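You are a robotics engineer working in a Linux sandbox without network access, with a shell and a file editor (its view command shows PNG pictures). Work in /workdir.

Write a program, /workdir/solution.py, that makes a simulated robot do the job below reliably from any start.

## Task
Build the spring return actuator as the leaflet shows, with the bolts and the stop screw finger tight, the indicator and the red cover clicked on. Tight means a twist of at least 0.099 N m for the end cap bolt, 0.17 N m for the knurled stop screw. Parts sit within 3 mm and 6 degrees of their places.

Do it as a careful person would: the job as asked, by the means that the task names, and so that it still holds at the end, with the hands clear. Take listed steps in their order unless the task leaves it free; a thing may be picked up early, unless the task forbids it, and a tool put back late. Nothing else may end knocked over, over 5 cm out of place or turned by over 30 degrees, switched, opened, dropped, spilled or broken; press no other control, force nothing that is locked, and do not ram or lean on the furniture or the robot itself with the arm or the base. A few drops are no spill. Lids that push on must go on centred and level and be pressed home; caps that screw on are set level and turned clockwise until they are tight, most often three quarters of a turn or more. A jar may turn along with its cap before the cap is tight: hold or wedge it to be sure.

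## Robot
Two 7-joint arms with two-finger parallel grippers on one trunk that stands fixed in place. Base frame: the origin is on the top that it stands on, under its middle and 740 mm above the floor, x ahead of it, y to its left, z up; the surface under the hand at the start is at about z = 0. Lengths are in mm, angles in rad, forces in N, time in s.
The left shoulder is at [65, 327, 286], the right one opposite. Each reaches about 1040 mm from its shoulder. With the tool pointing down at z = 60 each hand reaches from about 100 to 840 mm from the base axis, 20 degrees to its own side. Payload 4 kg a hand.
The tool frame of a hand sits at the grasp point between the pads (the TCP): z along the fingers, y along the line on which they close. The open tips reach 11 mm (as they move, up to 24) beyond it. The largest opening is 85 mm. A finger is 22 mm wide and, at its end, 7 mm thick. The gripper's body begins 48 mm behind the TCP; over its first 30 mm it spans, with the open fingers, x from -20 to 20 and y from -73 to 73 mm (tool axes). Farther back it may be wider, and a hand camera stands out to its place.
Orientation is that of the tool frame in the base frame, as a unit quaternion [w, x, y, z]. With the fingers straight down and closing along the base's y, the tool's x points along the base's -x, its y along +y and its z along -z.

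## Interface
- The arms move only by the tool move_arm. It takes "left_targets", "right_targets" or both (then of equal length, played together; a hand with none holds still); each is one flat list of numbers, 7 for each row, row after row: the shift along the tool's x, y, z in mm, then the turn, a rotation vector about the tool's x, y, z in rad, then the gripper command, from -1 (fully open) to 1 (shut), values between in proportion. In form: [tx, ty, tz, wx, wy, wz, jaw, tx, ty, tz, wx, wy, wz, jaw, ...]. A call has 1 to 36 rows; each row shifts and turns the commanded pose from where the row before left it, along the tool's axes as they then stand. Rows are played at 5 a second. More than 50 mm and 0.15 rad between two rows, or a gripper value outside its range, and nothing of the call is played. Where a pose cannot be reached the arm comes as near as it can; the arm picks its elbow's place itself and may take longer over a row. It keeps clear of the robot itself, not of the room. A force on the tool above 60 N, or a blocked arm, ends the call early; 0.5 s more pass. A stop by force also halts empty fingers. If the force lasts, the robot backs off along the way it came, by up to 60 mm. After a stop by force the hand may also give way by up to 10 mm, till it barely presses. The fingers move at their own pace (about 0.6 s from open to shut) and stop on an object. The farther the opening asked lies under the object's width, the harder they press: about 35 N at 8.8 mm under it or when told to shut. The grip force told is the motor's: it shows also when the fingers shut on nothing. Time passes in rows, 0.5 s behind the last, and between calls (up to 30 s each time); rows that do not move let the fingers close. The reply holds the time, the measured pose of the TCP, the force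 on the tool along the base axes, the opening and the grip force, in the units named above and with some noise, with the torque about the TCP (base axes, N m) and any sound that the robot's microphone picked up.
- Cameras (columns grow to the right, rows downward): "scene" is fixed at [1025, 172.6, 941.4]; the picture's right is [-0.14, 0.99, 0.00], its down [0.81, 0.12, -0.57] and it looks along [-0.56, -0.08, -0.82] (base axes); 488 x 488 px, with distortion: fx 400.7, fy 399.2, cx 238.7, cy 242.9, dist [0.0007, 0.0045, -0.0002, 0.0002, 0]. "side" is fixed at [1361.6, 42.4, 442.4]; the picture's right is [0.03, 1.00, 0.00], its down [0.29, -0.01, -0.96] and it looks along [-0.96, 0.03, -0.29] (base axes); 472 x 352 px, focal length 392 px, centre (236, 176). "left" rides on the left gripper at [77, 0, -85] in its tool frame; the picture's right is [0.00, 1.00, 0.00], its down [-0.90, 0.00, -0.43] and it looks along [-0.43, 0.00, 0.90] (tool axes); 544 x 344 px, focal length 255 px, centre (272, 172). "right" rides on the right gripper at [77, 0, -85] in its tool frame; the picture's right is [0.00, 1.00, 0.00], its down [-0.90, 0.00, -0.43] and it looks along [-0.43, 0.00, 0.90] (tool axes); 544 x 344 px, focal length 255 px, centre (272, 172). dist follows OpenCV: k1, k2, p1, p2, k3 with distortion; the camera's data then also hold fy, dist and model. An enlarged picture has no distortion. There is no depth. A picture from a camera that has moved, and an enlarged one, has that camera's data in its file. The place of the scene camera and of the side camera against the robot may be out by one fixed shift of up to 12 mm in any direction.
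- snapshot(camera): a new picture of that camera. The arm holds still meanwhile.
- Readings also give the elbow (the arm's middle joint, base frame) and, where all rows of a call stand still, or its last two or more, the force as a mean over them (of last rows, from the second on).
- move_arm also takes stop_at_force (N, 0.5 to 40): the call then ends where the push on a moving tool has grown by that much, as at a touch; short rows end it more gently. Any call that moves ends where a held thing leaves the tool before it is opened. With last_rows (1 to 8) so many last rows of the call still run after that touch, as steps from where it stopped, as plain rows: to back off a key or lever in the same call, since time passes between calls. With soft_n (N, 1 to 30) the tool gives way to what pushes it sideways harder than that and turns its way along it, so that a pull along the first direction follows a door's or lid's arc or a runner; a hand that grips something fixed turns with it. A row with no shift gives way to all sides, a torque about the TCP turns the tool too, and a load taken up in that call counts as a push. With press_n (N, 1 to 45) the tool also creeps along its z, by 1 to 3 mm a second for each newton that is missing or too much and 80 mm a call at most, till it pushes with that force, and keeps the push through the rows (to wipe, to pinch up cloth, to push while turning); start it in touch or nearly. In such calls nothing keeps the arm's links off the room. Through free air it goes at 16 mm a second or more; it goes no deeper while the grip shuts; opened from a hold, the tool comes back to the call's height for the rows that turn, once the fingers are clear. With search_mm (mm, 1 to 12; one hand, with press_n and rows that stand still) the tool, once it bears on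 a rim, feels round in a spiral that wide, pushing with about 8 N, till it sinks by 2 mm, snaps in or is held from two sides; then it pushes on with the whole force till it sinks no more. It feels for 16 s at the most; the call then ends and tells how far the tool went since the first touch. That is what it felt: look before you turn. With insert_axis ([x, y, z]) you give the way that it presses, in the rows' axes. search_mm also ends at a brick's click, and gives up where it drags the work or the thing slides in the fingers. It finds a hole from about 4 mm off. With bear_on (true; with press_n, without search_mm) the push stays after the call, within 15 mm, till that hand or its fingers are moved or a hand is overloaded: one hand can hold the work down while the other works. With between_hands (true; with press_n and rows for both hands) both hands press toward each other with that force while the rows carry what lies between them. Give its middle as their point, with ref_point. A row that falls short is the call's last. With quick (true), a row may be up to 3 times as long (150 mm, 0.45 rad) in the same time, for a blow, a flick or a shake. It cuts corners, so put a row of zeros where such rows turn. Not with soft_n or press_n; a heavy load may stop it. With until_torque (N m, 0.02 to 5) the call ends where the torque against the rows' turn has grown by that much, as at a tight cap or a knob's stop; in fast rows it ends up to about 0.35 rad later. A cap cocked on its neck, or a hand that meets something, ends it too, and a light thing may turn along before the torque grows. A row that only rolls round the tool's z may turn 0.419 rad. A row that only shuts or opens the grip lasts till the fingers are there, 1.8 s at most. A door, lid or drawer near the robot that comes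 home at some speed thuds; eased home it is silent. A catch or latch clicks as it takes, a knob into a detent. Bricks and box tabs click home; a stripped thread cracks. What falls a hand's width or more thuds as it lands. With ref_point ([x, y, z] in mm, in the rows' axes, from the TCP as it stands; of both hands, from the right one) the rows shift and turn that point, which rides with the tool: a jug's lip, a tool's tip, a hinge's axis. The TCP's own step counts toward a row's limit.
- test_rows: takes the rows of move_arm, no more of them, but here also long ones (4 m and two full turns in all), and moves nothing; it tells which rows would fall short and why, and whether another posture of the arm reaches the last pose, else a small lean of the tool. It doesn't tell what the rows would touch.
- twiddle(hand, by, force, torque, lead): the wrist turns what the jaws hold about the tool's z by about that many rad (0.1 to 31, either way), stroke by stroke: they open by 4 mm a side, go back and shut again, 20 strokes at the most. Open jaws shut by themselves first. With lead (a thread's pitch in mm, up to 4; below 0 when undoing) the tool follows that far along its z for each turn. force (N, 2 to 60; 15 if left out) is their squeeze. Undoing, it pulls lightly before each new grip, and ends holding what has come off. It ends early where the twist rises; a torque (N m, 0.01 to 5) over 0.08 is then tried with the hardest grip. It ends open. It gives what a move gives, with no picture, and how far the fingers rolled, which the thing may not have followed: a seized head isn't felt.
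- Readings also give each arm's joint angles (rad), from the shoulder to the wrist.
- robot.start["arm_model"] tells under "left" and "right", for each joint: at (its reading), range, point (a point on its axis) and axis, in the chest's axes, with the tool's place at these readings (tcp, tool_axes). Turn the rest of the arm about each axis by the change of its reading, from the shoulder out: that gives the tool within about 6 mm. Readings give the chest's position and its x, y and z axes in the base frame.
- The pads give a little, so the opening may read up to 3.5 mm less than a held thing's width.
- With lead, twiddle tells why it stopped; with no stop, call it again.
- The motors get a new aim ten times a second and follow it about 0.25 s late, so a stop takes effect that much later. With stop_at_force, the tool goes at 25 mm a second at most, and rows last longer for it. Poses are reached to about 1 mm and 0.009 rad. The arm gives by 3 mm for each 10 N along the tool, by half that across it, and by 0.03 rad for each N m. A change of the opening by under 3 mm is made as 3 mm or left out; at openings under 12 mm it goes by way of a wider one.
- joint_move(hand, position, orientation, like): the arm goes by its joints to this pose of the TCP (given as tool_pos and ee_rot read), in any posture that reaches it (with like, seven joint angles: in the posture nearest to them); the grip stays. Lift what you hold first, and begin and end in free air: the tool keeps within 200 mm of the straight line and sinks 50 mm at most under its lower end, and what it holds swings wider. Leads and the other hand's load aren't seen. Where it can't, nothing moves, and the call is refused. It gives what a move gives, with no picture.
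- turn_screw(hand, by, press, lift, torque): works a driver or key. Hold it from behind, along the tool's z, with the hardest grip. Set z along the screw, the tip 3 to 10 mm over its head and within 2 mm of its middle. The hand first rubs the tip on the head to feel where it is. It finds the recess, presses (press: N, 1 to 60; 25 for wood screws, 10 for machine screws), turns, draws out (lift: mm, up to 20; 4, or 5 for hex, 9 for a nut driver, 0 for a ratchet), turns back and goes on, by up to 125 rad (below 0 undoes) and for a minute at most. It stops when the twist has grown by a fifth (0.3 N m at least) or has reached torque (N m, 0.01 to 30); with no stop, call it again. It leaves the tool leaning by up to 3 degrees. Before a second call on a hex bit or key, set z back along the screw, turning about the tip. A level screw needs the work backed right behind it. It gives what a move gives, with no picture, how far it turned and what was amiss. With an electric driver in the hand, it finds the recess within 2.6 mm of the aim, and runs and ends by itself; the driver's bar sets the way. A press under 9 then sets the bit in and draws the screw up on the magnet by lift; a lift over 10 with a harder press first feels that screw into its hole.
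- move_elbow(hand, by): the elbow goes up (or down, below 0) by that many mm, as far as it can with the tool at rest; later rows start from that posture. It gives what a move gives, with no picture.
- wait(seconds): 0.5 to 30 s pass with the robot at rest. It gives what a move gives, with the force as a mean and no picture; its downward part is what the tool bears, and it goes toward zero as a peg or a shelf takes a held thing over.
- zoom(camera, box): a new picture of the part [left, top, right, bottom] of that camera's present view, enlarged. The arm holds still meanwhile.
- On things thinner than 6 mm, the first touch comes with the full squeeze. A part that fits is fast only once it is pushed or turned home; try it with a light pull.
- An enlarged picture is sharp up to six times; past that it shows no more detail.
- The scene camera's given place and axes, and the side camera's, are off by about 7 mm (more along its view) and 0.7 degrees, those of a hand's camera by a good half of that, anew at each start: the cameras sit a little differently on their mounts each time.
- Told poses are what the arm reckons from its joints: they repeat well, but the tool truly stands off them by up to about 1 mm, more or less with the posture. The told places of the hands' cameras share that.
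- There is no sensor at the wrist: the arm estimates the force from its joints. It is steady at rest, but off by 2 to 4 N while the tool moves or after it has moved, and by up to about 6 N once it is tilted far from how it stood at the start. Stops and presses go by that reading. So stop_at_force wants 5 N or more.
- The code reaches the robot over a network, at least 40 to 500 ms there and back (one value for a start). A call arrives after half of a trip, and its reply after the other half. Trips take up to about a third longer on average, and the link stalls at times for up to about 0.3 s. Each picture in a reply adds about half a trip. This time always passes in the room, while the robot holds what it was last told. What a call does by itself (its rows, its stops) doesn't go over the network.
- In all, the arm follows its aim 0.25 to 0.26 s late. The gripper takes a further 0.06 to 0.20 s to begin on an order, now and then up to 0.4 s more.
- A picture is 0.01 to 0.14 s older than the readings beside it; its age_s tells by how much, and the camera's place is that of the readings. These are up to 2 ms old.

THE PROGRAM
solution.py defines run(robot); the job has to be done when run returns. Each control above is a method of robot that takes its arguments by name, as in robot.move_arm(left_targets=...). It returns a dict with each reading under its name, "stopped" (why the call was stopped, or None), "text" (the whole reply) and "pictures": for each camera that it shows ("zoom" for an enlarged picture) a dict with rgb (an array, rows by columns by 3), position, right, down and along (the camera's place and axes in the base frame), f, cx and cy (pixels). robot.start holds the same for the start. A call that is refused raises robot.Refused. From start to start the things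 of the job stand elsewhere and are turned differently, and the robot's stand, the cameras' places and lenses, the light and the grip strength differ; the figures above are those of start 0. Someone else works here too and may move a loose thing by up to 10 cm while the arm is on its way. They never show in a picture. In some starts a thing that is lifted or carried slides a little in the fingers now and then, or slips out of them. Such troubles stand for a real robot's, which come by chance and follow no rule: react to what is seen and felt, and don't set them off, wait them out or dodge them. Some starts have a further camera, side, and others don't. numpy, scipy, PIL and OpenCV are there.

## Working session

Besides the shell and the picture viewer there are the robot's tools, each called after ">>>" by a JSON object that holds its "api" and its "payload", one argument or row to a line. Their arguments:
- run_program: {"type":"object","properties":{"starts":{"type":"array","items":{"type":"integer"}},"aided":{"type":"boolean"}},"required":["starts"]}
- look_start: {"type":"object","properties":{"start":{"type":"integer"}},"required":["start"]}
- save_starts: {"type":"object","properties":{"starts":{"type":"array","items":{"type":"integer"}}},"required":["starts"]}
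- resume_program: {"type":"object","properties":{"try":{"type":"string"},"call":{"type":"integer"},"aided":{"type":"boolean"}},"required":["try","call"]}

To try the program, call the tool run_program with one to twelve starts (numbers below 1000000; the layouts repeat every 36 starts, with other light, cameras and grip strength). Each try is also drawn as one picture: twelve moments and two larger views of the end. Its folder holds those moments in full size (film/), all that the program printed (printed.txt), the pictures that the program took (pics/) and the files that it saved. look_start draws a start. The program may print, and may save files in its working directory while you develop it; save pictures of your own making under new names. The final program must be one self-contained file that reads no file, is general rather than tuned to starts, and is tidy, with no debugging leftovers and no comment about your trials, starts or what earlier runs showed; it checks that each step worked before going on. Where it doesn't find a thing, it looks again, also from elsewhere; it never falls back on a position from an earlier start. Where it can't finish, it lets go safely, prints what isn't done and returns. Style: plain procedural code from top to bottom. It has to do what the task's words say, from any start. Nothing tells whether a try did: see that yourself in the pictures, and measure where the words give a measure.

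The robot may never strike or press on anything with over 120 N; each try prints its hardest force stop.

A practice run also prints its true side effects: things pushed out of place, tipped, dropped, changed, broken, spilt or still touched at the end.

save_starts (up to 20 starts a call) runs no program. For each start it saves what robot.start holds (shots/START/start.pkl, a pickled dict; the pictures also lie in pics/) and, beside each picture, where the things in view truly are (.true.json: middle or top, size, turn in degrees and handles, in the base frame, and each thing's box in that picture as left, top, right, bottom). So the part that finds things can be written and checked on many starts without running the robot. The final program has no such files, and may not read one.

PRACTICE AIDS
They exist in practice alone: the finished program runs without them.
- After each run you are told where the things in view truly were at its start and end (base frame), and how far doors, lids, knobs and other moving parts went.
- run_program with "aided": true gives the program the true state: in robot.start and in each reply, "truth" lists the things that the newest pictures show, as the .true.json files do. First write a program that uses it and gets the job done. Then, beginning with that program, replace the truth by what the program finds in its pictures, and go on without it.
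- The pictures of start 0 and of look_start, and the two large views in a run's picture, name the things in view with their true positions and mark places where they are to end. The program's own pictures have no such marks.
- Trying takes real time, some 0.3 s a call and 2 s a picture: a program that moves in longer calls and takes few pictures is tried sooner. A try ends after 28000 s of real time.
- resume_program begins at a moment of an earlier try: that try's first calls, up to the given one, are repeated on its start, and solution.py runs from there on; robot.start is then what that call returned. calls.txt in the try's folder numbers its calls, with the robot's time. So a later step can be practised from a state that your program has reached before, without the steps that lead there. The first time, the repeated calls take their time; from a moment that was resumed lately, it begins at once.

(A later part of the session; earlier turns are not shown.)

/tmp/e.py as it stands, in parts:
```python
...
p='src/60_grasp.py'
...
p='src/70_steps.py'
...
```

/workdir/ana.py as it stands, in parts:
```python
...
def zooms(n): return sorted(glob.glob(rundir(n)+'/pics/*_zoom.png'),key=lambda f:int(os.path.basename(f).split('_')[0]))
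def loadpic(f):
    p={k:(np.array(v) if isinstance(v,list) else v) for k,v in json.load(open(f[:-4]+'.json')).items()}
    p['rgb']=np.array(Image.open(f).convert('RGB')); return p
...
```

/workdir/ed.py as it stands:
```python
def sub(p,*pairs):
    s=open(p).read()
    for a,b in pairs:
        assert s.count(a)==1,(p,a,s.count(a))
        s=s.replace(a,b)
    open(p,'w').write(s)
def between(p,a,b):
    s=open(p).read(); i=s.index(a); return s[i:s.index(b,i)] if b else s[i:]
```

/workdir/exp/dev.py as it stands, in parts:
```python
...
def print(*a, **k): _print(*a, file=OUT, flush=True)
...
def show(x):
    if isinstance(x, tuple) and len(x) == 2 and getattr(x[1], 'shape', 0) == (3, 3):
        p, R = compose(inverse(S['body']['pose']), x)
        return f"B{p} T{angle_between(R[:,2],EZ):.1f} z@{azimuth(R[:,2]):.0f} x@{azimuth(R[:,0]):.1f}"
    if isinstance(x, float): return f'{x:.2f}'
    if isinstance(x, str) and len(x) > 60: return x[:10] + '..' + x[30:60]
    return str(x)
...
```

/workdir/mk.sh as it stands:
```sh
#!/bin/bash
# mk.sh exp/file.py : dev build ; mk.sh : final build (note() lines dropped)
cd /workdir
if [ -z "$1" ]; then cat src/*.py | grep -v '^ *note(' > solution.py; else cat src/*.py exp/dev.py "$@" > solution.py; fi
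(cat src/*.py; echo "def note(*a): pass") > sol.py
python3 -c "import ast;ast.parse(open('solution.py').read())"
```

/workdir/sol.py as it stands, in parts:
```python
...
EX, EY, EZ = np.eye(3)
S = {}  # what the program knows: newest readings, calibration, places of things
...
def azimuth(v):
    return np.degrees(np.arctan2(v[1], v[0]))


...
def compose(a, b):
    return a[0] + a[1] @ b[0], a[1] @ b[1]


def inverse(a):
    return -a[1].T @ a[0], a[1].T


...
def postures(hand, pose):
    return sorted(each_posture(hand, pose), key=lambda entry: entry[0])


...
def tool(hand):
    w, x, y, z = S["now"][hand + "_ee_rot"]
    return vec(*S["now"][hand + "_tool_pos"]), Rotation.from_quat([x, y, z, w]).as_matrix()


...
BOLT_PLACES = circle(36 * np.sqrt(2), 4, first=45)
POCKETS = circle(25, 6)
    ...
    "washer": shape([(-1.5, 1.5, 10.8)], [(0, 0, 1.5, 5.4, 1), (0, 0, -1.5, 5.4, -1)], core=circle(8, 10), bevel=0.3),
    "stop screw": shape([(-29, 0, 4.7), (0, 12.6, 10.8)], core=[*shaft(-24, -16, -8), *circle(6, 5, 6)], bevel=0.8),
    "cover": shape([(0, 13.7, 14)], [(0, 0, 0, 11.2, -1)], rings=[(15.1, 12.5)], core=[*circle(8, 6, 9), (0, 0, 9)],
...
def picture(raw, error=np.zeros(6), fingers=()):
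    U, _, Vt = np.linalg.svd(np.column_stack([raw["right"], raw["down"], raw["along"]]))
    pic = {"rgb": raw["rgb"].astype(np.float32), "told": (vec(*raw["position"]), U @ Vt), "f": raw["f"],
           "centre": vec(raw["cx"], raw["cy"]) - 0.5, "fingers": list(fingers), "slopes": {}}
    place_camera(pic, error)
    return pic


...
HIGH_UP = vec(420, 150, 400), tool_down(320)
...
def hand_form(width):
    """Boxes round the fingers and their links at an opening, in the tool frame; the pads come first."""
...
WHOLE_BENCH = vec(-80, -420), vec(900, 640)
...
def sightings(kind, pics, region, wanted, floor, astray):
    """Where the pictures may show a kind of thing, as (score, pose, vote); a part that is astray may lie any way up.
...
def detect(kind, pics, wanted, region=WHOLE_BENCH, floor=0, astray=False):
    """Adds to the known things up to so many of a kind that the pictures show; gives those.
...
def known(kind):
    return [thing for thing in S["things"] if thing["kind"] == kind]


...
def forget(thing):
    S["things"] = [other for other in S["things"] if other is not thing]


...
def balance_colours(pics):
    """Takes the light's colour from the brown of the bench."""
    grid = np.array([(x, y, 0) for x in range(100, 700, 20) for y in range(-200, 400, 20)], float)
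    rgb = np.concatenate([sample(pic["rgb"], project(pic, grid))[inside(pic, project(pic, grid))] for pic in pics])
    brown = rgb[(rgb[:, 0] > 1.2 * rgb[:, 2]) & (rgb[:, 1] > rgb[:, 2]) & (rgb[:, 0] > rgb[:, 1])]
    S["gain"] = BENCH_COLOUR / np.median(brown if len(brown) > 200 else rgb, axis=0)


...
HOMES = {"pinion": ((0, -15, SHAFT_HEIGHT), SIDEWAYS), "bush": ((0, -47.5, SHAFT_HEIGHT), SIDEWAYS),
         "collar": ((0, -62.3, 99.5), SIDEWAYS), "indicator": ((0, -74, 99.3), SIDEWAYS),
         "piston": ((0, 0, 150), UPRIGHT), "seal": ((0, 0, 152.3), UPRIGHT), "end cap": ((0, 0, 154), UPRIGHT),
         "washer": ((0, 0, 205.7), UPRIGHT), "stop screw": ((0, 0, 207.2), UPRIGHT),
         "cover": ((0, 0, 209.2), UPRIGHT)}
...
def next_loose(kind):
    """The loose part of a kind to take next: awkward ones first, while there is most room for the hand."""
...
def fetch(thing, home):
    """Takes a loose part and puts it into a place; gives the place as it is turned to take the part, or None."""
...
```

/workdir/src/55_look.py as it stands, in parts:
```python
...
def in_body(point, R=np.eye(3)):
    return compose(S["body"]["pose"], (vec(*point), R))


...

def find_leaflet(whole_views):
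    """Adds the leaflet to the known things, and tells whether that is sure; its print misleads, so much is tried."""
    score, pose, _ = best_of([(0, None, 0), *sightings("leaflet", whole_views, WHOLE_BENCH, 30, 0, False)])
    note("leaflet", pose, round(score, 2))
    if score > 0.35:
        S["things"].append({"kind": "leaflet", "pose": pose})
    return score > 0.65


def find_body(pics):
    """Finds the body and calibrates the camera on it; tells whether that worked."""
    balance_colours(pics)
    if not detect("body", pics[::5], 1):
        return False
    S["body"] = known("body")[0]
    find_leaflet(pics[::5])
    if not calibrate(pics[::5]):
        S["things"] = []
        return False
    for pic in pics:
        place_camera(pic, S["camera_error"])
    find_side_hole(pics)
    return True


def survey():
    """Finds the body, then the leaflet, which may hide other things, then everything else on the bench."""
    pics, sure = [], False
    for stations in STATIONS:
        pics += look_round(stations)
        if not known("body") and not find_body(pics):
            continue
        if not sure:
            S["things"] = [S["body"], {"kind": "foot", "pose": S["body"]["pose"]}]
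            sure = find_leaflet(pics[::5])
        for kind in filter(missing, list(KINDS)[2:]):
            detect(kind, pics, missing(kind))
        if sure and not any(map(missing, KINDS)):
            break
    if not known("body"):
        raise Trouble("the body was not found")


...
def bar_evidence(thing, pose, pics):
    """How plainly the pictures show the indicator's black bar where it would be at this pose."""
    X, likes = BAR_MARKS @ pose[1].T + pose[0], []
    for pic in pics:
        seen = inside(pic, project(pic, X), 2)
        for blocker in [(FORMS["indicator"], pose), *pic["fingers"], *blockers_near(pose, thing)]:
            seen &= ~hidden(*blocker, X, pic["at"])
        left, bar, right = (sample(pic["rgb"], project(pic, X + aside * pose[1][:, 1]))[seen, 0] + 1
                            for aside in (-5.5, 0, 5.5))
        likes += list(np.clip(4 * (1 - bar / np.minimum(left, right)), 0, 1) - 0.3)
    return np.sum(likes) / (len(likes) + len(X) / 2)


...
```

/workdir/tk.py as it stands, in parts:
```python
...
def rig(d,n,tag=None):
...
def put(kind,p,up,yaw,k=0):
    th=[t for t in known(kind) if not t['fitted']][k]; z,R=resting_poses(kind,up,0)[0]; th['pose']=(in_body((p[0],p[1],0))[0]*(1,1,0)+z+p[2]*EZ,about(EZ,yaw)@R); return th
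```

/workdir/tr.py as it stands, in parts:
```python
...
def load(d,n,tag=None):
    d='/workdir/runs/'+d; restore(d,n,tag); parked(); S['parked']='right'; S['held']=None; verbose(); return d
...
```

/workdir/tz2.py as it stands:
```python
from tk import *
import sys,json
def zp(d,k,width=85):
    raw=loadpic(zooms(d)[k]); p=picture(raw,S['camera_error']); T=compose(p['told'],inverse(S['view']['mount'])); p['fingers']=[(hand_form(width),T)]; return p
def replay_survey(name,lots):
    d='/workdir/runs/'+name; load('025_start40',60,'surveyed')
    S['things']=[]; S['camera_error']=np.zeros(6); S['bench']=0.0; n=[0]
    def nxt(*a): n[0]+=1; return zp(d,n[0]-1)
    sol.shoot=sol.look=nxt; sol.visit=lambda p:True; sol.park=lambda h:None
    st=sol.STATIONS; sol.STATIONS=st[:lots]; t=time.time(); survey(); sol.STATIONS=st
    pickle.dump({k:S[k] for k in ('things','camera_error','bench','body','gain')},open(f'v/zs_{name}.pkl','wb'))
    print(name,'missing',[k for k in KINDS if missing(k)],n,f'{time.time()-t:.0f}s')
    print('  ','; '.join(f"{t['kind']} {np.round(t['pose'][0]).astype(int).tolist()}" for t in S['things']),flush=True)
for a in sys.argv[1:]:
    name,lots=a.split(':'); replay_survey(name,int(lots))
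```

View /workdir/v/b.png

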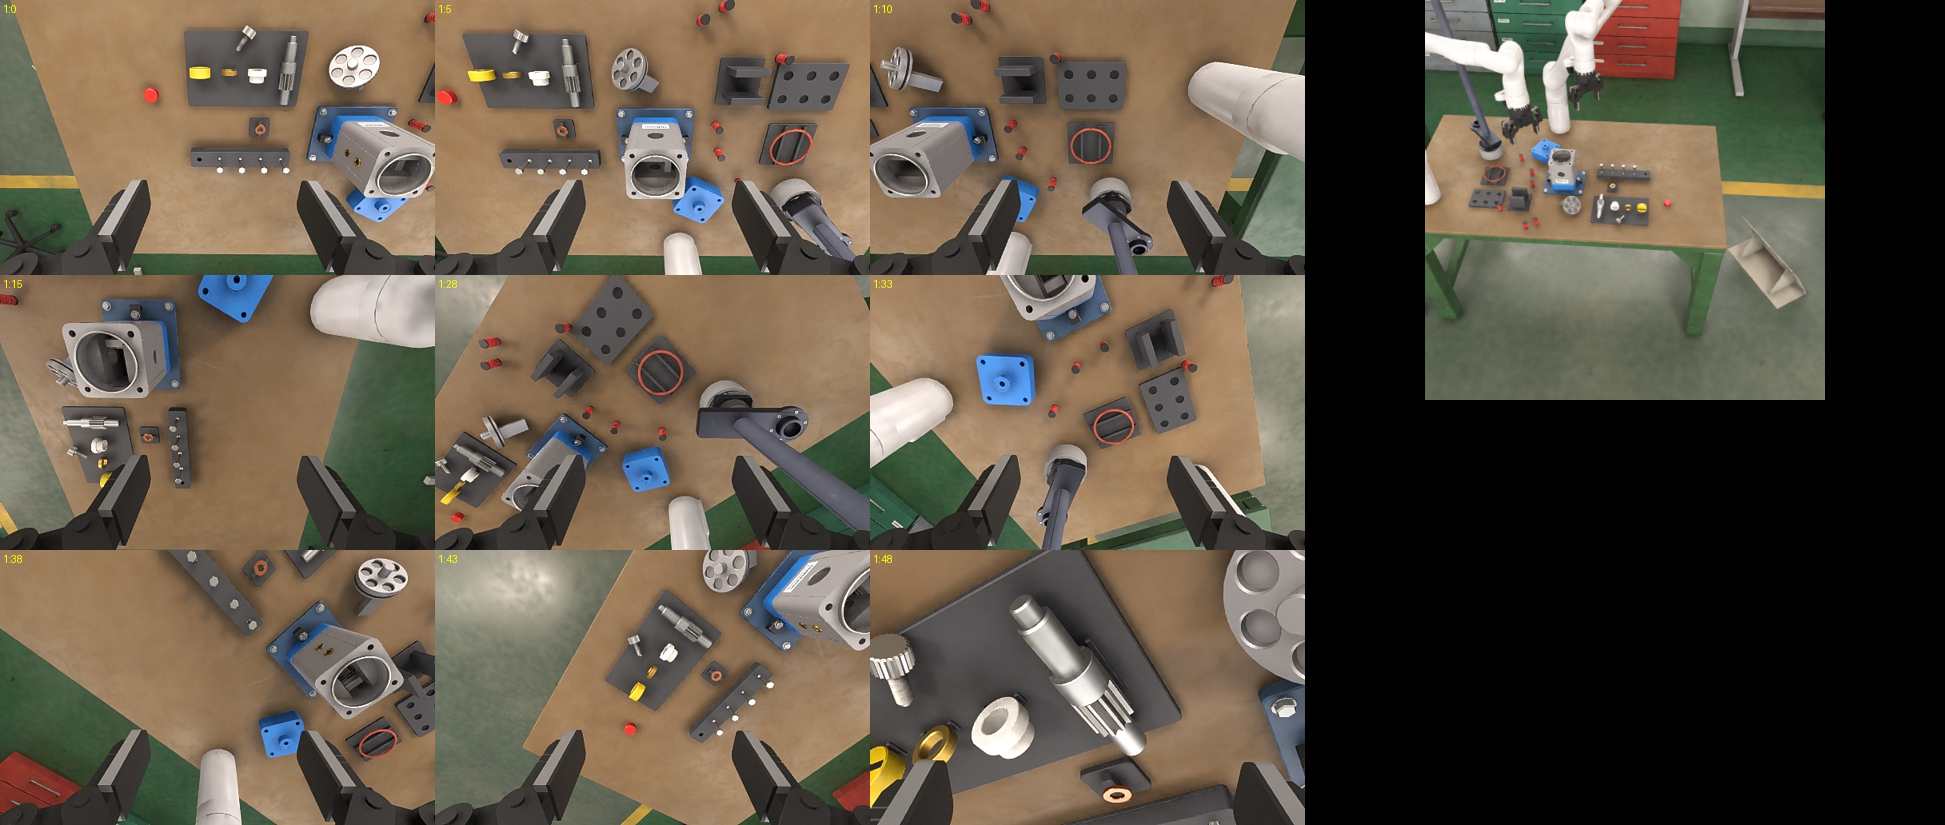

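```bash
cd /workdir; cat > tz3.py <<'EOF'
from tk import *
import sys,glob
def zp(d,k,width=85):
    raw=loadpic(zooms(d)[k]); p=picture(raw,S['camera_error']); T=compose(p['told'],inverse(S['view']['mount'])); p['fingers']=[(hand_form(width),T)]; return p
for name in sys.argv[1:]:
    d='/workdir/runs/'+name; load('025_start40',60,'surveyed'); sol.note=lambda *a:0
    S['things']=[]; S['camera_error']=np.zeros(6); S['bench']=0.0
    P=[zp(d,k) for k in (0,5,10,15)]; balance_colours(P); detect('body',P,1)
    c=sorted(sightings('leaflet',P,WHOLE_BENCH,30,0,False),key=lambda e:-e[0])[:4]
    print(name[4:],' | '.join(f"{s:.2f} v{v:.2f} {p[0][0]:.0f},{p[0][1]:.0f}@{azimuth(p[1][:,2]):.0f}" for s,p,v in c),flush=True)
EOF
L=$(ls runs | grep -E "^02[2-7]" | grep -v 023_); A=$(echo "$L" | awk 'NR%2==0'); B=$(echo "$L" | awk 'NR%2==1'); (OMP_NUM_THREADS=1 timeout 400 python3 tz3.py $A > /tmp/a.txt 2>&1 &  OMP_NUM_THREADS=1 timeout 400 python3 tz3.py $B > /tmp/b.txt 2>&1; wait); cat /tmp/a.txt /tmp/b.txt | sort -k2 -n
```

```text
start1 0.16 v0.11 636,-69@-157 | 0.15 v0.12 -10,363@33 | 0.13 v0.11 14,174@159 | 0.12 v0.11 624,-82@-164
start24 0.45 v0.46 401,494@-45 | 0.44 v0.41 456,545@-44 | 0.41 v0.27 516,603@-45 | 0.31 v0.34 357,443@-43
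start63 0.46 v0.43 405,460@-49 | 0.45 v0.32 467,513@-48 | 0.29 v0.38 353,412@-49 | 0.28 v0.40 346,409@-49
start29 0.47 v0.26 356,496@118 | 0.47 v0.39 477,557@-49 | 0.35 v0.28 526,597@-48 | 0.31 v0.41 421,505@-51
start29 0.47 v0.39 477,557@-49 | 0.45 v0.27 356,496@118 | 0.35 v0.28 526,597@-48 | 0.31 v0.41 421,505@-51
start30 0.47 v0.24 495,594@-41 | 0.39 v0.28 458,553@-40 | 0.34 v0.27 518,531@176 | 0.33 v0.27 404,487@-40
start39 0.50 v0.43 438,531@-52 | 0.44 v0.40 391,499@-50 | 0.40 v0.27 318,438@-50 | 0.37 v0.32 497,577@-51
start10 0.53 v0.46 406,484@-43 | 0.32 v0.31 456,537@-42 | 0.32 v0.41 349,422@-43 | 0.29 v0.33 303,366@-41
start26 0.53 v0.44 327,523@-43 | 0.43 v0.42 336,507@-43 | 0.39 v0.31 315,485@-44 | 0.38 v0.34 271,464@-43
start5 0.54 v0.40 361,536@-43 | 0.41 v0.25 403,580@-41 | 0.36 v0.42 311,486@-41 | 0.34 v0.28 252,417@-40
start18 0.57 v0.40 398,480@-51 | 0.41 v0.28 466,536@-50 | 0.37 v0.31 344,435@-48 | 0.37 v0.30 344,435@-48
start42 0.57 v0.48 404,514@-48 | 0.40 v0.26 523,629@-46 | 0.35 v0.29 451,556@-49 | 0.34 v0.41 350,465@-48
start20 0.58 v0.41 427,534@-45 | 0.46 v0.29 492,587@-46 | 0.31 v0.32 323,431@-45 | 0.29 v0.41 384,488@-44
start28 0.59 v0.52 356,488@-44 | 0.39 v0.38 329,452@-43 | 0.34 v0.32 252,381@-43 | 0.34 v0.40 305,438@-43
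start47 0.59 v0.24 435,614@-41 | 0.41 v0.26 408,582@-41 | 0.38 v0.26 383,553@-41 | 0.33 v0.24 340,503@-41
start2 0.60 v0.49 401,517@-46 | 0.51 v0.32 463,575@-45 | 0.46 v0.28 405,410@98 | 0.38 v0.25 428,540@-45
start34 0.61 v0.41 422,509@-31 | 0.50 v0.29 460,567@-31 | 0.44 v0.39 380,436@-30 | 0.43 v0.40 392,459@-30
start38 0.61 v0.45 403,520@-45 | 0.45 v0.29 446,576@-44 | 0.42 v0.39 337,464@-44 | 0.36 v0.29 295,420@-44
start55 0.61 v0.44 518,553@-51 | 0.48 v0.27 581,604@-51 | 0.42 v0.40 461,507@-51 | 0.39 v0.30 405,462@-51
start7 0.62 v0.49 427,485@-46 | 0.40 v0.35 486,547@-45 | 0.36 v0.42 376,435@-46 | 0.29 v0.31 294,435@48
start35 0.63 v0.41 375,521@-46 | 0.62 v0.27 436,581@-46 | 0.54 v0.32 378,493@116 | 0.47 v0.38 323,472@-46
start9 0.63 v0.41 359,519@-39 | 0.48 v0.26 408,580@-39 | 0.45 v0.37 313,462@-39 | 0.43 v0.30 261,396@-38
start15 0.64 v0.41 448,518@-45 | 0.42 v0.42 405,476@-45 | 0.34 v0.28 450,418@95 | 0.34 v0.32 345,417@-46
start40 0.65 v0.40 424,513@-35 | 0.45 v0.38 384,455@-34 | 0.38 v0.29 397,553@87 | 0.37 v0.31 342,394@-35
start17 0.66 v0.49 405,506@-43 | 0.47 v0.39 365,463@-43 | 0.41 v0.34 463,566@-41 | 0.35 v0.30 309,403@-43
start19 0.66 v0.38 518,557@-51 | 0.44 v0.36 461,511@-51 | 0.41 v0.32 530,539@-46 | 0.36 v0.25 577,527@102
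start60 0.66 v0.42 446,541@-45 | 0.52 v0.27 505,601@-45 | 0.50 v0.44 397,494@-45 | 0.38 v0.33 341,437@-45
start14 0.67 v0.48 400,471@-56 | 0.50 v0.38 471,519@-56 | 0.39 v0.39 337,427@-55 | 0.36 v0.31 534,562@-56
start23 0.67 v0.57 400,430@-45 | 0.53 v0.37 448,479@-45 | 0.46 v0.29 510,541@-45 | 0.44 v0.41 339,369@-45
start43 0.68 v0.46 432,490@-46 | 0.53 v0.26 554,610@-46 | 0.50 v0.32 491,551@-45 | 0.35 v0.38 373,430@-45
start8 0.68 v0.46 381,528@-61 | 0.57 v0.35 457,571@-62 | 0.46 v0.28 511,598@-63 | 0.43 v0.37 306,489@-62
start4 0.70 v0.46 427,507@-34 | 0.45 v0.33 467,566@-34 | 0.43 v0.43 389,450@-33 | 0.39 v0.27 411,554@118
start16 0.71 v0.39 328,549@-46 | 0.56 v0.29 383,604@-45 | 0.50 v0.36 280,502@-46 | 0.39 v0.30 218,441@-46
start27 0.71 v0.56 404,466@-48 | 0.63 v0.34 461,516@-48 | 0.53 v0.29 519,568@-48 | 0.46 v0.40 345,413@-48
start32 0.72 v0.43 425,525@-43 | 0.50 v0.42 387,484@-43 | 0.39 v0.30 316,406@-42 | 0.38 v0.30 468,537@96
start48 0.73 v0.44 366,520@-54 | 0.41 v0.33 317,485@-53 | 0.38 v0.28 483,606@-54 | 0.37 v0.27 246,433@-53
start21 0.75 v0.32 436,586@-37 | 0.54 v0.32 412,554@-37 | 0.51 v0.33 395,532@-37 | 0.49 v0.34 385,519@-37
start31 0.76 v0.41 476,522@-43 | 0.66 v0.25 539,588@-43 | 0.55 v0.44 424,467@-43 | 0.38 v0.33 377,416@-43
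start13 0.77 v0.48 383,539@-45 | 0.74 v0.33 445,601@-45 | 0.56 v0.33 401,495@111 | 0.53 v0.45 323,479@-45
start25 0.78 v0.44 424,535@-39 | 0.64 v0.32 478,601@-39 | 0.45 v0.44 381,483@-38 | 0.42 v0.36 330,418@-39
start33 0.80 v0.34 449,526@-32 | 0.57 v0.33 441,513@-31 | 0.48 v0.36 407,457@-31 | 0.43 v0.29 370,397@-32
start22 0.82 v0.45 414,519@-46 | 0.56 v0.37 459,562@-46 | 0.55 v0.42 352,460@-46 | 0.40 v0.28 526,626@-47
start36 0.87 v0.50 317,503@-52 | 0.67 v0.35 388,558@-52 | 0.55 v0.28 302,571@84 | 0.52 v0.26 339,520@-52
start44 0.91 v0.50 385,529@-63 | 0.54 v0.39 308,490@-63 | 0.51 v0.36 448,562@-63 | 0.50 v0.30 510,594@-62
start11 0.96 v0.35 440,597@-40 | 0.52 v0.37 387,535@-40 | 0.44 v0.33 345,485@-40 | 0.28 v0.31 448,524@111
```

```bash
cd /workdir; cat > /tmp/e1.py <<'EOF'
from ed import *
sub('src/55_look.py',('def find_leaflet(whole_views):','def find_leaflet(whole_views, least):'),
('    if score > 0.35:\n        S["things"].append({"kind": "leaflet"','    if score > least:\n        S["things"].append({"kind": "leaflet"'),
('    find_leaflet(pics[::5])\n','    find_leaflet(pics[::5], 0.3)\n'),
('sure = find_leaflet(pics[::5])','sure = find_leaflet(pics[::5], 0.5)'))
EOF
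PYTHONPATH=. python3 /tmp/e1.py; ./mk.sh /dev/null
cat > tz4.py <<'EOF'
"kinematic chain over all parts of a surveyed layout"
from tk import *
import sys
def whole(name):
    f=f'v/zs_{name}.pkl'
    if os.path.exists(f):
        rig('025_start40',60,'surveyed'); S.update(pickle.load(open(f,'rb')))
    else: rig(name,10**9 if False else 80,'surveyed')
    print('==',name,flush=True); sol.note=lambda *a:(a[0] in('set up','drag') and print('     ',a[0],a[1],a[2],flush=True))
    for kind in ['pinion','bush','collar','indicator','piston']+['spring']*6+['seal','end cap']+['bolt']*4+['washer','stop screw','cover']:
        th=next_loose(kind); i=sum(t['fitted'] for t in known(kind)); th.setdefault('sunk',0); th['score']=1
        home=in_body(*HOMES[kind]) if kind in HOMES else in_body(POCKETS[(0,2,4,1,3,5)[i]]+163*EZ) if kind=='spring' else in_body(BOLT_PLACES[(0,2,1,3)[i]]+190*EZ)
        def ins(place): S['held']=None
        sol.insert=ins; ok=False
        for k in range(6):
            try:
                if sol.fetch(th,home): ok=True; break
            except Trouble as e: print('   TROUBLE',kind,e,flush=True); break
        if not ok: print('   FAIL',kind,show(th['pose']),flush=True)
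        forget(th); S['things'].append(th); th.update(pose=home,fitted=True,home=home); S['held']=None
        f=S['robot']; f.put('left',HIGH_UP,postures('left',HIGH_UP)[0][1]); S['now'].update(f.now); S['aim']['left']=tool('left')
for n in sys.argv[1:]: whole(n)
EOF
(OMP_NUM_THREADS=1 timeout 280 python3 tz4.py 027_start30 > /tmp/a.txt 2>&1 &  OMP_NUM_THREADS=1 timeout 280 python3 tz4.py 026_start20 > /tmp/b.txt 2>&1; wait); cat /tmp/a.txt /tmp/b.txt
```

```text
== 027_start30
== 026_start20
```

```bash
cd /workdir; ./mk.sh; awk 'length>120' solution.py | wc -l; grep -n "note(" solution.py | wc -l; python3 -m pyflakes solution.py 2>/dev/null | head; cp solution.py keep_final_B.py; rm -rf bak/src_B; cp -r src bak/src_B; df -h /workdir | tail -1
```

```text
0
0
/dev/vda        252G  7.5G   74G  10% /
```

>>> {"api": "run_program", "payload": {
  "starts": [20,21,22,23,25,26,37,66,68,100]
}}

```text
start 20: the program ran to its end; ended at 2502 s after 900 calls; force stops 0; side effects: none; picture: runs/028_start20/film.png
truly, at the start (base frame, mm): actuator pinion middle [573.0, 149.0, 19.0], turned 45.0 degrees; pinion bush middle [609.0, 194.0, 23.0], turned 45.0 degrees; thrust collar middle [650.0, 227.0, 21.0], turned 45.0 degrees; actuator piston middle [508.0, -3.0, 18.0], turned 143.0 degrees; return spring middle [278.0, -267.0, 19.0], turned -7.0 degrees; return spring middle [327.0, -171.0, 19.0], turned 180.0 degrees; return spring middle [242.0, 82.0, 19.0], turned -139.0 degrees; return spring middle [205.0, 7.0, 19.0], turned 152.0 degrees; return spring middle [256.0, -34.0, 19.0], turned 95.0 degrees; return spring middle [398.0, -139.0, 19.0], turned -49.0 degrees; end cap seal middle [144.0, -72.0, 17.0], turned 45.0 degrees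; actuator end cap middle [215.0, 206.0, 26.0], turned -75.0 degrees; sealing washer middle [517.0, 260.0, 16.0], turned 45.0 degrees; indicator cap middle [689.0, 265.0, 25.0], turned 45.0 degrees; end cap bolt middle [430.0, 275.0, 34.0], turned 45.0 degrees; end cap bolt middle [462.0, 307.0, 34.0], turned 45.0 degrees
truly, at the end (base frame, mm): actuator pinion middle [375.0, 120.0, 99.0], turned 45.0 degrees; pinion bush middle [398.0, 98.0, 100.0], turned 45.0 degrees; thrust collar middle [408.0, 87.0, 99.0], turned 45.0 degrees; actuator piston middle [364.0, 130.0, 125.0], turned 45.0 degrees; return spring middle [340.0, 137.0, 163.0], turned 49.0 degrees; return spring middle [347.0, 113.0, 163.0], turned -118.0 degrees; return spring middle [371.0, 107.0, 163.0], turned -79.0 degrees; return spring middle [382.0, 148.0, 163.0], turned -133.0 degrees; return spring middle [358.0, 154.0, 163.0], turned -175.0 degrees; return spring middle [388.0, 124.0, 163.0], turned -19.0 degrees; end cap seal middle [365.0, 131.0, 152.0], turned -74.0 degrees; actuator end cap middle [365.0, 131.0, 180.0], turned 135.0 degrees; sealing washer middle [364.0, 131.0, 205.0], turned 61.0 degrees; indicator cap middle [417.0, 78.0, 99.0], turned 45.0 degrees; end cap bolt middle [415.0, 131.0, 170.0], turned 66.0 degrees; end cap bolt middle [313.0, 131.0, 170.0], turned 58.0 degrees
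Trying again: a move was cut short (stopped in row 3 (left hand): the held thing left the tool; the commanded pose is now the measured one).
The actuator is built.

start 21: the program ran to its end; ended at 2258 s after 878 calls; force stops 0; side effects: none; picture: runs/028_start21/film.png
truly, at the start (base frame, mm): actuator pinion middle [573.0, 219.0, 19.0], turned 45.0 degrees; pinion bush middle [609.0, 265.0, 23.0], turned 45.0 degrees; thrust collar middle [650.0, 297.0, 21.0], turned 45.0 degrees; actuator piston middle [390.0, 35.0, 21.0], turned -178.0 degrees; return spring middle [41.0, -137.0, 19.0], turned -108.0 degrees; return spring middle [309.0, -60.0, 14.0], turned -54.0 degrees; return spring middle [176.0, -225.0, 19.0], turned -41.0 degrees; return spring middle [547.0, 33.0, 19.0], turned -44.0 degrees; return spring middle [223.0, 258.0, 19.0], turned -25.0 degrees; return spring middle [270.0, 92.0, 19.0], turned -19.0 degrees; end cap seal middle [138.0, 4.0, 17.0], turned 45.0 degrees; actuator end cap middle [271.0, -198.0, 26.0], turned -61.0 degrees; sealing washer middle [517.0, 331.0, 16.0], turned 45.0 degrees; indicator cap middle [689.0, 335.0, 25.0], turned 45.0 degrees; end cap bolt middle [430.0, 345.0, 34.0], turned 45.0 degrees; end cap bolt middle [462.0, 378.0, 34.0], turned 45.0 degrees
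truly, at the end (base frame, mm): actuator pinion middle [375.0, 191.0, 99.0], turned 45.0 degrees; pinion bush middle [397.0, 169.0, 100.0], turned 45.0 degrees; thrust collar middle [408.0, 158.0, 99.0], turned 45.0 degrees; actuator piston middle [365.0, 201.0, 125.0], turned 45.0 degrees; return spring middle [341.0, 208.0, 163.0], turned 72.0 degrees; return spring middle [383.0, 219.0, 163.0], turned -97.0 degrees; return spring middle [371.0, 177.0, 163.0], turned -68.0 degrees; return spring middle [389.0, 195.0, 163.0], turned -45.0 degrees; return spring middle [358.0, 226.0, 163.0], turned -40.0 degrees; return spring middle [347.0, 184.0, 163.0], turned 26.0 degrees; end cap seal middle [365.0, 201.0, 152.0], turned 46.0 degrees; actuator end cap middle [364.0, 202.0, 180.0], turned -45.0 degrees; sealing washer middle [364.0, 202.0, 205.0], turned 75.0 degrees; indicator cap middle [417.0, 149.0, 99.0], turned 45.0 degrees; end cap bolt middle [364.0, 253.0, 170.0], turned 77.0 degrees; end cap bolt middle [364.0, 151.0, 170.0], turned 17.0 degrees
Trying again: the fingers did not close on the spring.
The actuator is built.

start 22: the program ran to its end; ended at 2174 s after 878 calls; force stops 0; side effects: none; picture: runs/028_start22/film.png
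truly, at the start (base frame, mm): actuator pinion middle [608.0, 184.0, 19.0], turned 45.0 degrees; pinion bush middle [645.0, 229.0, 23.0], turned 45.0 degrees; thrust collar middle [686.0, 262.0, 21.0], turned 45.0 degrees; actuator piston middle [288.0, -210.0, 18.0], turned -149.0 degrees; return spring middle [379.0, -162.0, 19.0], turned 41.0 degrees; return spring middle [492.0, 40.0, 19.0], turned -34.0 degrees; return spring middle [423.0, -123.0, 19.0], turned -10.0 degrees; return spring middle [123.0, -121.0, 19.0], turned 46.0 degrees; return spring middle [314.0, -31.0, 25.0], turned -88.0 degrees; return spring middle [117.0, -202.0, 19.0], turned -28.0 degrees; end cap seal middle [173.0, -32.0, 17.0], turned 45.0 degrees; actuator end cap middle [239.0, 236.0, 26.0], turned -164.0 degrees; sealing washer middle [553.0, 296.0, 16.0], turned 45.0 degrees; indicator cap middle [724.0, 300.0, 25.0], turned 45.0 degrees; end cap bolt middle [465.0, 310.0, 34.0], turned 45.0 degrees; end cap bolt middle [498.0, 342.0, 34.0], turned 45.0 degrees
truly, at the end (base frame, mm): actuator pinion middle [410.0, 156.0, 99.0], turned 45.0 degrees; pinion bush middle [433.0, 133.0, 100.0], turned 45.0 degrees; thrust collar middle [443.0, 123.0, 99.0], turned 45.0 degrees; actuator piston middle [400.0, 166.0, 125.0], turned 45.0 degrees; return spring middle [393.0, 191.0, 163.0], turned 143.0 degrees; return spring middle [424.0, 159.0, 163.0], turned -34.0 degrees; return spring middle [383.0, 148.0, 163.0], turned 50.0 degrees; return spring middle [376.0, 172.0, 163.0], turned 169.0 degrees; return spring middle [407.0, 142.0, 163.0], turned 78.0 degrees; return spring middle [418.0, 184.0, 163.0], turned -57.0 degrees; end cap seal middle [400.0, 167.0,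 152.0], turned -135.0 degrees; actuator end cap middle [400.0, 166.0, 180.0], turned 135.0 degrees; sealing washer middle [400.0, 166.0, 205.0], turned 59.0 degrees; indicator cap middle [452.0, 114.0, 99.0], turned 45.0 degrees; end cap bolt middle [349.0, 166.0, 170.0], turned 62.0 degrees; end cap bolt middle [450.0, 166.0, 170.0], turned 74.0 degrees
The actuator is built.

start 23: the program ran to its end; ended at 2292 s after 859 calls; force stops 0; side effects: none; picture: runs/028_start23/film.png
truly, at the start (base frame, mm): actuator pinion middle [502.0, 78.0, 19.0], turned 45.0 degrees; pinion bush middle [539.0, 123.0, 23.0], turned 45.0 degrees; thrust collar middle [580.0, 156.0, 21.0], turned 45.0 degrees; actuator piston middle [386.0, -58.0, 18.0], turned 102.0 degrees; return spring middle [257.0, -339.0, 19.0], turned -140.0 degrees; return spring middle [221.0, -46.0, 19.0], turned -153.0 degrees; return spring middle [221.0, -256.0, 19.0], turned -18.0 degrees; return spring middle [260.0, -86.0, 25.0], turned 4.0 degrees; return spring middle [361.0, -217.0, 19.0], turned 179.0 degrees; return spring middle [287.0, -275.0, 19.0], turned 114.0 degrees; end cap seal middle [67.0, -138.0, 17.0], turned 45.0 degrees; actuator end cap middle [163.0, 153.0, 26.0], turned -7.0 degrees; sealing washer middle [447.0, 190.0, 16.0], turned 45.0 degrees; indicator cap middle [618.0, 194.0, 25.0], turned 45.0 degrees; end cap bolt middle [359.0, 204.0, 34.0], turned 45.0 degrees; end cap bolt middle [392.0, 236.0, 34.0], turned 45.0 degrees
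truly, at the end (base frame, mm): actuator pinion middle [304.0, 50.0, 100.0], turned 45.0 degrees; pinion bush middle [327.0, 27.0, 100.0], turned 45.0 degrees; thrust collar middle [337.0, 16.0, 99.0], turned 45.0 degrees; actuator piston middle [294.0, 60.0, 125.0], turned 45.0 degrees; return spring middle [270.0, 66.0, 163.0], turned -110.0 degrees; return spring middle [300.0, 35.0, 163.0], turned -93.0 degrees; return spring middle [311.0, 77.0, 163.0], turned 18.0 degrees; return spring middle [276.0, 42.0, 163.0], turned 4.0 degrees; return spring middle [318.0, 53.0, 163.0], turned -151.0 degrees; return spring middle [287.0, 84.0, 163.0], turned -141.0 degrees; end cap seal middle [294.0, 60.0, 152.0], turned 76.0 degrees; actuator end cap middle [294.0, 60.0, 180.0], turned 45.0 degrees; sealing washer middle [294.0, 60.0, 205.0], turned -45.0 degrees; indicator cap middle [346.0, 8.0, 99.0], turned 45.0 degrees; end cap bolt middle [243.0, 60.0, 170.0], turned 35.0 degrees; end cap bolt middle [344.0, 60.0, 170.0], turned 4.0 degrees
The actuator is built.

start 25: the program ran to its end; ended at 2153 s after 848 calls; force stops 0; side effects: none; picture: runs/028_start25/film.png
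truly, at the start (base frame, mm): actuator pinion middle [573.0, 149.0, 19.0], turned 45.0 degrees; pinion bush middle [609.0, 194.0, 23.0], turned 45.0 degrees; thrust collar middle [650.0, 227.0, 21.0], turned 45.0 degrees; actuator piston middle [450.0, -42.0, 18.0], turned -146.0 degrees; return spring middle [218.0, -3.0, 19.0], turned -158.0 degrees; return spring middle [140.0, -253.0, 19.0], turned -68.0 degrees; return spring middle [554.0, 46.0, 19.0], turned 76.0 degrees; return spring middle [237.0, -324.0, 19.0], turned 141.0 degrees; return spring middle [142.0, -169.0, 19.0], turned 31.0 degrees; return spring middle [230.0, -39.0, 19.0], turned -44.0 degrees; end cap seal middle [138.0, -67.0, 17.0], turned 45.0 degrees; actuator end cap middle [217.0, 203.0, 26.0], turned 32.0 degrees; sealing washer middle [517.0, 260.0, 16.0], turned 45.0 degrees; indicator cap middle [689.0, 265.0, 25.0], turned 45.0 degrees; end cap bolt middle [430.0, 275.0, 34.0], turned 45.0 degrees; end cap bolt middle [462.0, 307.0, 34.0], turned 45.0 degrees
truly, at the end (base frame, mm): actuator pinion middle [375.0, 120.0, 99.0], turned 45.0 degrees; pinion bush middle [398.0, 98.0, 100.0], turned 45.0 degrees; thrust collar middle [408.0, 87.0, 99.0], turned 45.0 degrees; actuator piston middle [364.0, 131.0, 125.0], turned 44.0 degrees; return spring middle [359.0, 155.0, 163.0], turned -55.0 degrees; return spring middle [382.0, 149.0, 163.0], turned -114.0 degrees; return spring middle [388.0, 124.0, 163.0], turned 74.0 degrees; return spring middle [340.0, 137.0, 163.0], turned -141.0 degrees; return spring middle [370.0, 107.0, 163.0], turned 30.0 degrees; return spring middle [347.0, 113.0, 163.0], turned 15.0 degrees; end cap seal middle [364.0, 130.0, 152.0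], turned -136.0 degrees; actuator end cap middle [364.0, 131.0, 180.0], turned 45.0 degrees; sealing washer middle [364.0, 132.0, 205.0], turned 60.0 degrees; indicator cap middle [417.0, 78.0, 99.0], turned 45.0 degrees; end cap bolt middle [364.0, 182.0, 170.0], turned 4.0 degrees; end cap bolt middle [364.0, 80.0, 170.0], turned -3.0 degrees
The actuator is built.

start 26: the program ran to its end; ended at 2348 s after 886 calls; force stops 0; side effects: none; picture: runs/028_start26/film.png
truly, at the start (base frame, mm): actuator pinion middle [573.0, 219.0, 19.0], turned 45.0 degrees; pinion bush middle [610.0, 264.0, 23.0], turned 45.0 degrees; thrust collar middle [651.0, 297.0, 21.0], turned 45.0 degrees; actuator piston middle [319.0, -173.0, 18.0], turned 175.0 degrees; return spring middle [473.0, -10.0, 19.0], turned 170.0 degrees; return spring middle [65.0, 154.0, 19.0], turned -128.0 degrees; return spring middle [299.0, 22.0, 25.0], turned 53.0 degrees; return spring middle [65.0, 56.0, 19.0], turned 93.0 degrees; return spring middle [189.0, 276.0, 19.0], turned -102.0 degrees; return spring middle [262.0, 268.0, 19.0], turned 40.0 degrees; end cap seal middle [138.0, 4.0, 17.0], turned 45.0 degrees; actuator end cap middle [236.0, 114.0, 26.0], turned 152.0 degrees; sealing washer middle [518.0, 331.0, 16.0], turned 45.0 degrees; indicator cap middle [689.0, 335.0, 25.0], turned 45.0 degrees; end cap bolt middle [430.0, 345.0, 34.0], turned 45.0 degrees; end cap bolt middle [462.0, 378.0, 34.0], turned 45.0 degrees
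truly, at the end (base frame, mm): actuator pinion middle [375.0, 191.0, 99.0], turned 45.0 degrees; pinion bush middle [398.0, 168.0, 100.0], turned 45.0 degrees; thrust collar middle [408.0, 158.0, 99.0], turned 45.0 degrees; actuator piston middle [364.0, 202.0, 125.0], turned 45.0 degrees; return spring middle [388.0, 195.0, 163.0], turned -158.0 degrees; return spring middle [382.0, 220.0, 163.0], turned 67.0 degrees; return spring middle [340.0, 208.0, 163.0], turned -60.0 degrees; return spring middle [358.0, 226.0, 163.0], turned 10.0 degrees; end cap seal middle [365.0, 202.0, 152.0], turned 105.0 degrees; actuator end cap middle [364.0, 201.0, 180.0], turned 135.0 degrees; sealing washer middle [364.0, 202.0, 205.0], turned 75.0 degrees; indicator cap middle [417.0, 149.0, 99.0], turned 45.0 degrees; end cap bolt middle [364.0, 252.0, 170.0], turned 20.0 degrees; end cap bolt middle [364.0, 151.0, 170.0], turned 74.0 degrees; end cap bolt middle [313.0, 202.0, 170.0], turned 69.0 degrees; end cap bolt middle [415.0, 202.0, 170.0], turned 86.0 degrees
The actuator is built.

start 37: the program ran to its end; ended at 2835 s after 1033 calls; force stops 1, the hardest at 85 N; side effects: none; picture: runs/028_start37/film.png
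truly, at the start (base frame, mm): actuator pinion middle [573.0, 149.0, 19.0], turned 45.0 degrees; pinion bush middle [609.0, 194.0, 23.0], turned 45.0 degrees; thrust collar middle [650.0, 227.0, 21.0], turned 45.0 degrees; actuator piston middle [489.0, 61.0, 18.0], turned -173.0 degrees; return spring middle [467.0, -85.0, 19.0], turned 127.0 degrees; return spring middle [131.0, 71.0, 19.0], turned -138.0 degrees; return spring middle [315.0, -150.0, 19.0], turned -86.0 degrees; return spring middle [456.0, -124.0, 19.0], turned 3.0 degrees; return spring middle [292.0, 18.0, 19.0], turned 168.0 degrees; return spring middle [237.0, 55.0, 19.0], turned 0.0 degrees; end cap seal middle [138.0, -67.0, 17.0], turned 45.0 degrees; actuator end cap middle [167.0, 175.0, 26.0], turned -163.0 degrees; sealing washer middle [517.0, 260.0, 16.0], turned 45.0 degrees; indicator cap middle [689.0, 265.0, 25.0], turned 45.0 degrees; end cap bolt middle [430.0, 275.0, 34.0], turned 45.0 degrees; end cap bolt middle [462.0, 307.0, 34.0], turned 45.0 degrees
truly, at the end (base frame, mm): actuator pinion middle [375.0, 120.0, 99.0], turned 45.0 degrees; pinion bush middle [397.0, 98.0, 100.0], turned 45.0 degrees; thrust collar middle [408.0, 87.0, 99.0], turned 45.0 degrees; actuator piston middle [364.0, 131.0, 125.0], turned 45.0 degrees; return spring middle [388.0, 124.0, 163.0], turned 158.0 degrees; return spring middle [358.0, 154.0, 163.0], turned 19.0 degrees; return spring middle [347.0, 113.0, 163.0], turned 60.0 degrees; return spring middle [371.0, 107.0, 163.0], turned 160.0 degrees; end cap seal middle [364.0, 130.0, 152.0], turned 6.0 degrees; actuator end cap middle [364.0, 131.0, 180.0], turned -135.0 degrees; sealing washer middle [364.0, 131.0, 205.0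], turned 60.0 degrees; indicator cap middle [417.0, 78.0, 99.0], turned 45.0 degrees; end cap bolt middle [364.0, 182.0, 170.0], turned 63.0 degrees; end cap bolt middle [364.0, 80.0, 170.0], turned 3.0 degrees; end cap bolt middle [313.0, 131.0, 170.0], turned 54.0 degrees; end cap bolt middle [415.0, 131.0, 170.0], turned 10.0 degrees
Trying again: a move was cut short (stopped (left hand): the held thing left the tool; the commanded pose is now the measured one).
Trying again: the fingers did not close on the seal.
Trying again: a move was cut short (stopped in row 3 (left hand): the held thing left the tool; the commanded pose is now the measured one).
The actuator is built.

start 66: the program ran to its end; ended at 2379 s after 860 calls; force stops 0; side effects: none; picture: runs/028_start66/film.png
truly, at the start (base frame, mm): actuator pinion middle [573.0, 219.0, 19.0], turned 45.0 degrees; pinion bush middle [609.0, 265.0, 23.0], turned 45.0 degrees; thrust collar middle [650.0, 297.0, 21.0], turned 45.0 degrees; actuator piston middle [329.0, 329.0, 18.0], turned -46.0 degrees; return spring middle [453.0, 128.0, 19.0], turned 27.0 degrees; return spring middle [499.0, 55.0, 19.0], turned -26.0 degrees; return spring middle [263.0, 221.0, 19.0], turned -90.0 degrees; return spring middle [175.0, -247.0, 19.0], turned -63.0 degrees; return spring middle [219.0, -235.0, 19.0], turned 40.0 degrees; return spring middle [149.0, -157.0, 19.0], turned 23.0 degrees; end cap seal middle [138.0, 4.0, 17.0], turned 45.0 degrees; actuator end cap middle [147.0, 169.0, 26.0], turned -22.0 degrees; sealing washer middle [517.0, 331.0, 16.0], turned 45.0 degrees; indicator cap middle [689.0, 335.0, 25.0], turned 45.0 degrees; end cap bolt middle [430.0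, 345.0, 34.0], turned 45.0 degrees; end cap bolt middle [462.0, 378.0, 34.0], turned 45.0 degrees
truly, at the end (base frame, mm): actuator pinion middle [375.0, 191.0, 100.0], turned 45.0 degrees; pinion bush middle [398.0, 169.0, 100.0], turned 45.0 degrees; thrust collar middle [408.0, 158.0, 99.0], turned 45.0 degrees; actuator piston middle [364.0, 201.0, 125.0], turned 45.0 degrees; return spring middle [347.0, 184.0, 163.0], turned 27.0 degrees; return spring middle [388.0, 195.0, 163.0], turned -26.0 degrees; return spring middle [357.0, 225.0, 163.0], turned 119.0 degrees; return spring middle [381.0, 219.0, 163.0], turned -63.0 degrees; end cap seal middle [364.0, 202.0, 152.0], turned 164.0 degrees; actuator end cap middle [365.0, 201.0, 180.0], turned 45.0 degrees; sealing washer middle [364.0, 201.0, 205.0], turned 75.0 degrees; indicator cap middle [417.0, 149.0, 99.0], turned 45.0 degrees; end cap bolt middle [364.0, 151.0, 170.0], turned 66.0 degrees; end cap bolt middle [364.0, 253.0, 170.0], turned 28.0 degrees; end cap bolt middle [415.0, 202.0, 170.0], turned -32.0 degrees; end cap bolt middle [313.0, 202.0, 170.0], turned 71.0 degrees
Taking another way: it found no way there; nothing moved.
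Taking another way: it found no way there; nothing moved.
The actuator is built.

start 68: the program ran to its end; ended at 2317 s after 881 calls; force stops 0; side effects: none; picture: runs/028_start68/film.png
truly, at the start (base frame, mm): actuator pinion middle [573.0, 149.0, 19.0], turned 45.0 degrees; pinion bush middle [609.0, 194.0, 23.0], turned 45.0 degrees; thrust collar middle [650.0, 227.0, 21.0], turned 45.0 degrees; actuator piston middle [444.0, -17.0, 18.0], turned 90.0 degrees; return spring middle [306.0, -127.0, 19.0], turned -88.0 degrees; return spring middle [324.0, -229.0, 19.0], turned -52.0 degrees; return spring middle [460.0, 86.0, 19.0], turned 68.0 degrees; return spring middle [361.0, -194.0, 19.0], turned 171.0 degrees; return spring middle [210.0, -100.0, 19.0], turned 173.0 degrees; return spring middle [497.0, -88.0, 19.0], turned 75.0 degrees; end cap seal middle [138.0, -67.0, 17.0], turned 45.0 degrees; actuator end cap middle [215.0, 60.0, 26.0], turned -37.0 degrees; sealing washer middle [517.0, 260.0, 16.0], turned 45.0 degrees; indicator cap middle [689.0, 265.0, 25.0], turned 45.0 degrees; end cap bolt middle [430.0, 275.0, 34.0], turned 45.0 degrees; end cap bolt middle [462.0, 307.0, 34.0], turned 45.0 degrees
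truly, at the end (base frame, mm): actuator pinion middle [375.0, 120.0, 99.0], turned 45.0 degrees; pinion bush middle [398.0, 98.0, 100.0], turned 45.0 degrees; thrust collar middle [408.0, 87.0, 99.0], turned 45.0 degrees; actuator piston middle [365.0, 131.0, 125.0], turned 45.0 degrees; return spring middle [372.0, 107.0, 163.0], turned 0.0 degrees; return spring middle [340.0, 138.0, 163.0], turned 20.0 degrees; return spring middle [347.0, 113.0, 163.0], turned 158.0 degrees; return spring middle [358.0, 155.0, 163.0], turned -84.0 degrees; return spring middle [389.0, 125.0, 163.0], turned 104.0 degrees; end cap seal middle [364.0, 130.0, 152.0], turned -75.0 degrees; actuator end cap middle [364.0, 131.0, 180.0], turned -45.0 degrees; sealing washer middle [365.0, 131.0, 205.0], turned 60.0 degrees; indicator cap middle [417.0, 78.0, 99.0], turned 45.0 degrees; end cap bolt middle [313.0, 131.0, 170.0], turned -10.0 degrees; end cap bolt middle [415.0, 131.0, 170.0], turned 12.0 degrees; end cap bolt middle [364.0, 80.0, 170.0], turned -9.0 degrees
The actuator is built.

start 100: the simulator could not run this start; take another
```

```bash
cd /workdir; python3 -c "
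from PIL import Image
im=Image.open('runs/028_start20/film.png'); print(im.size)"; ls runs/028_start20; ls runs/028_start20/film; grep -n -i "force\b\|overload\|60 N" runs/028_start37/calls.txt | head; sed -n 1,5p runs/028_start37/calls.txt | cut -c1-250
```

```text
(1280, 1000)
calls.txt
film
film.png
pics
printed.txt
solution.py
00_0s.png
01_62s.png
02_142s.png
03_225s.png
04_350s.png
05_553s.png
06_759s.png
07_1051s.png
08_1292s.png
09_1677s.png
10_2038s.png
11_2502s.png
1 4.3 s joint_move
2 8.9 s joint_move
3 20.4 s joint_move
4 20.8 s zoom
5 21.4 s zoom
```

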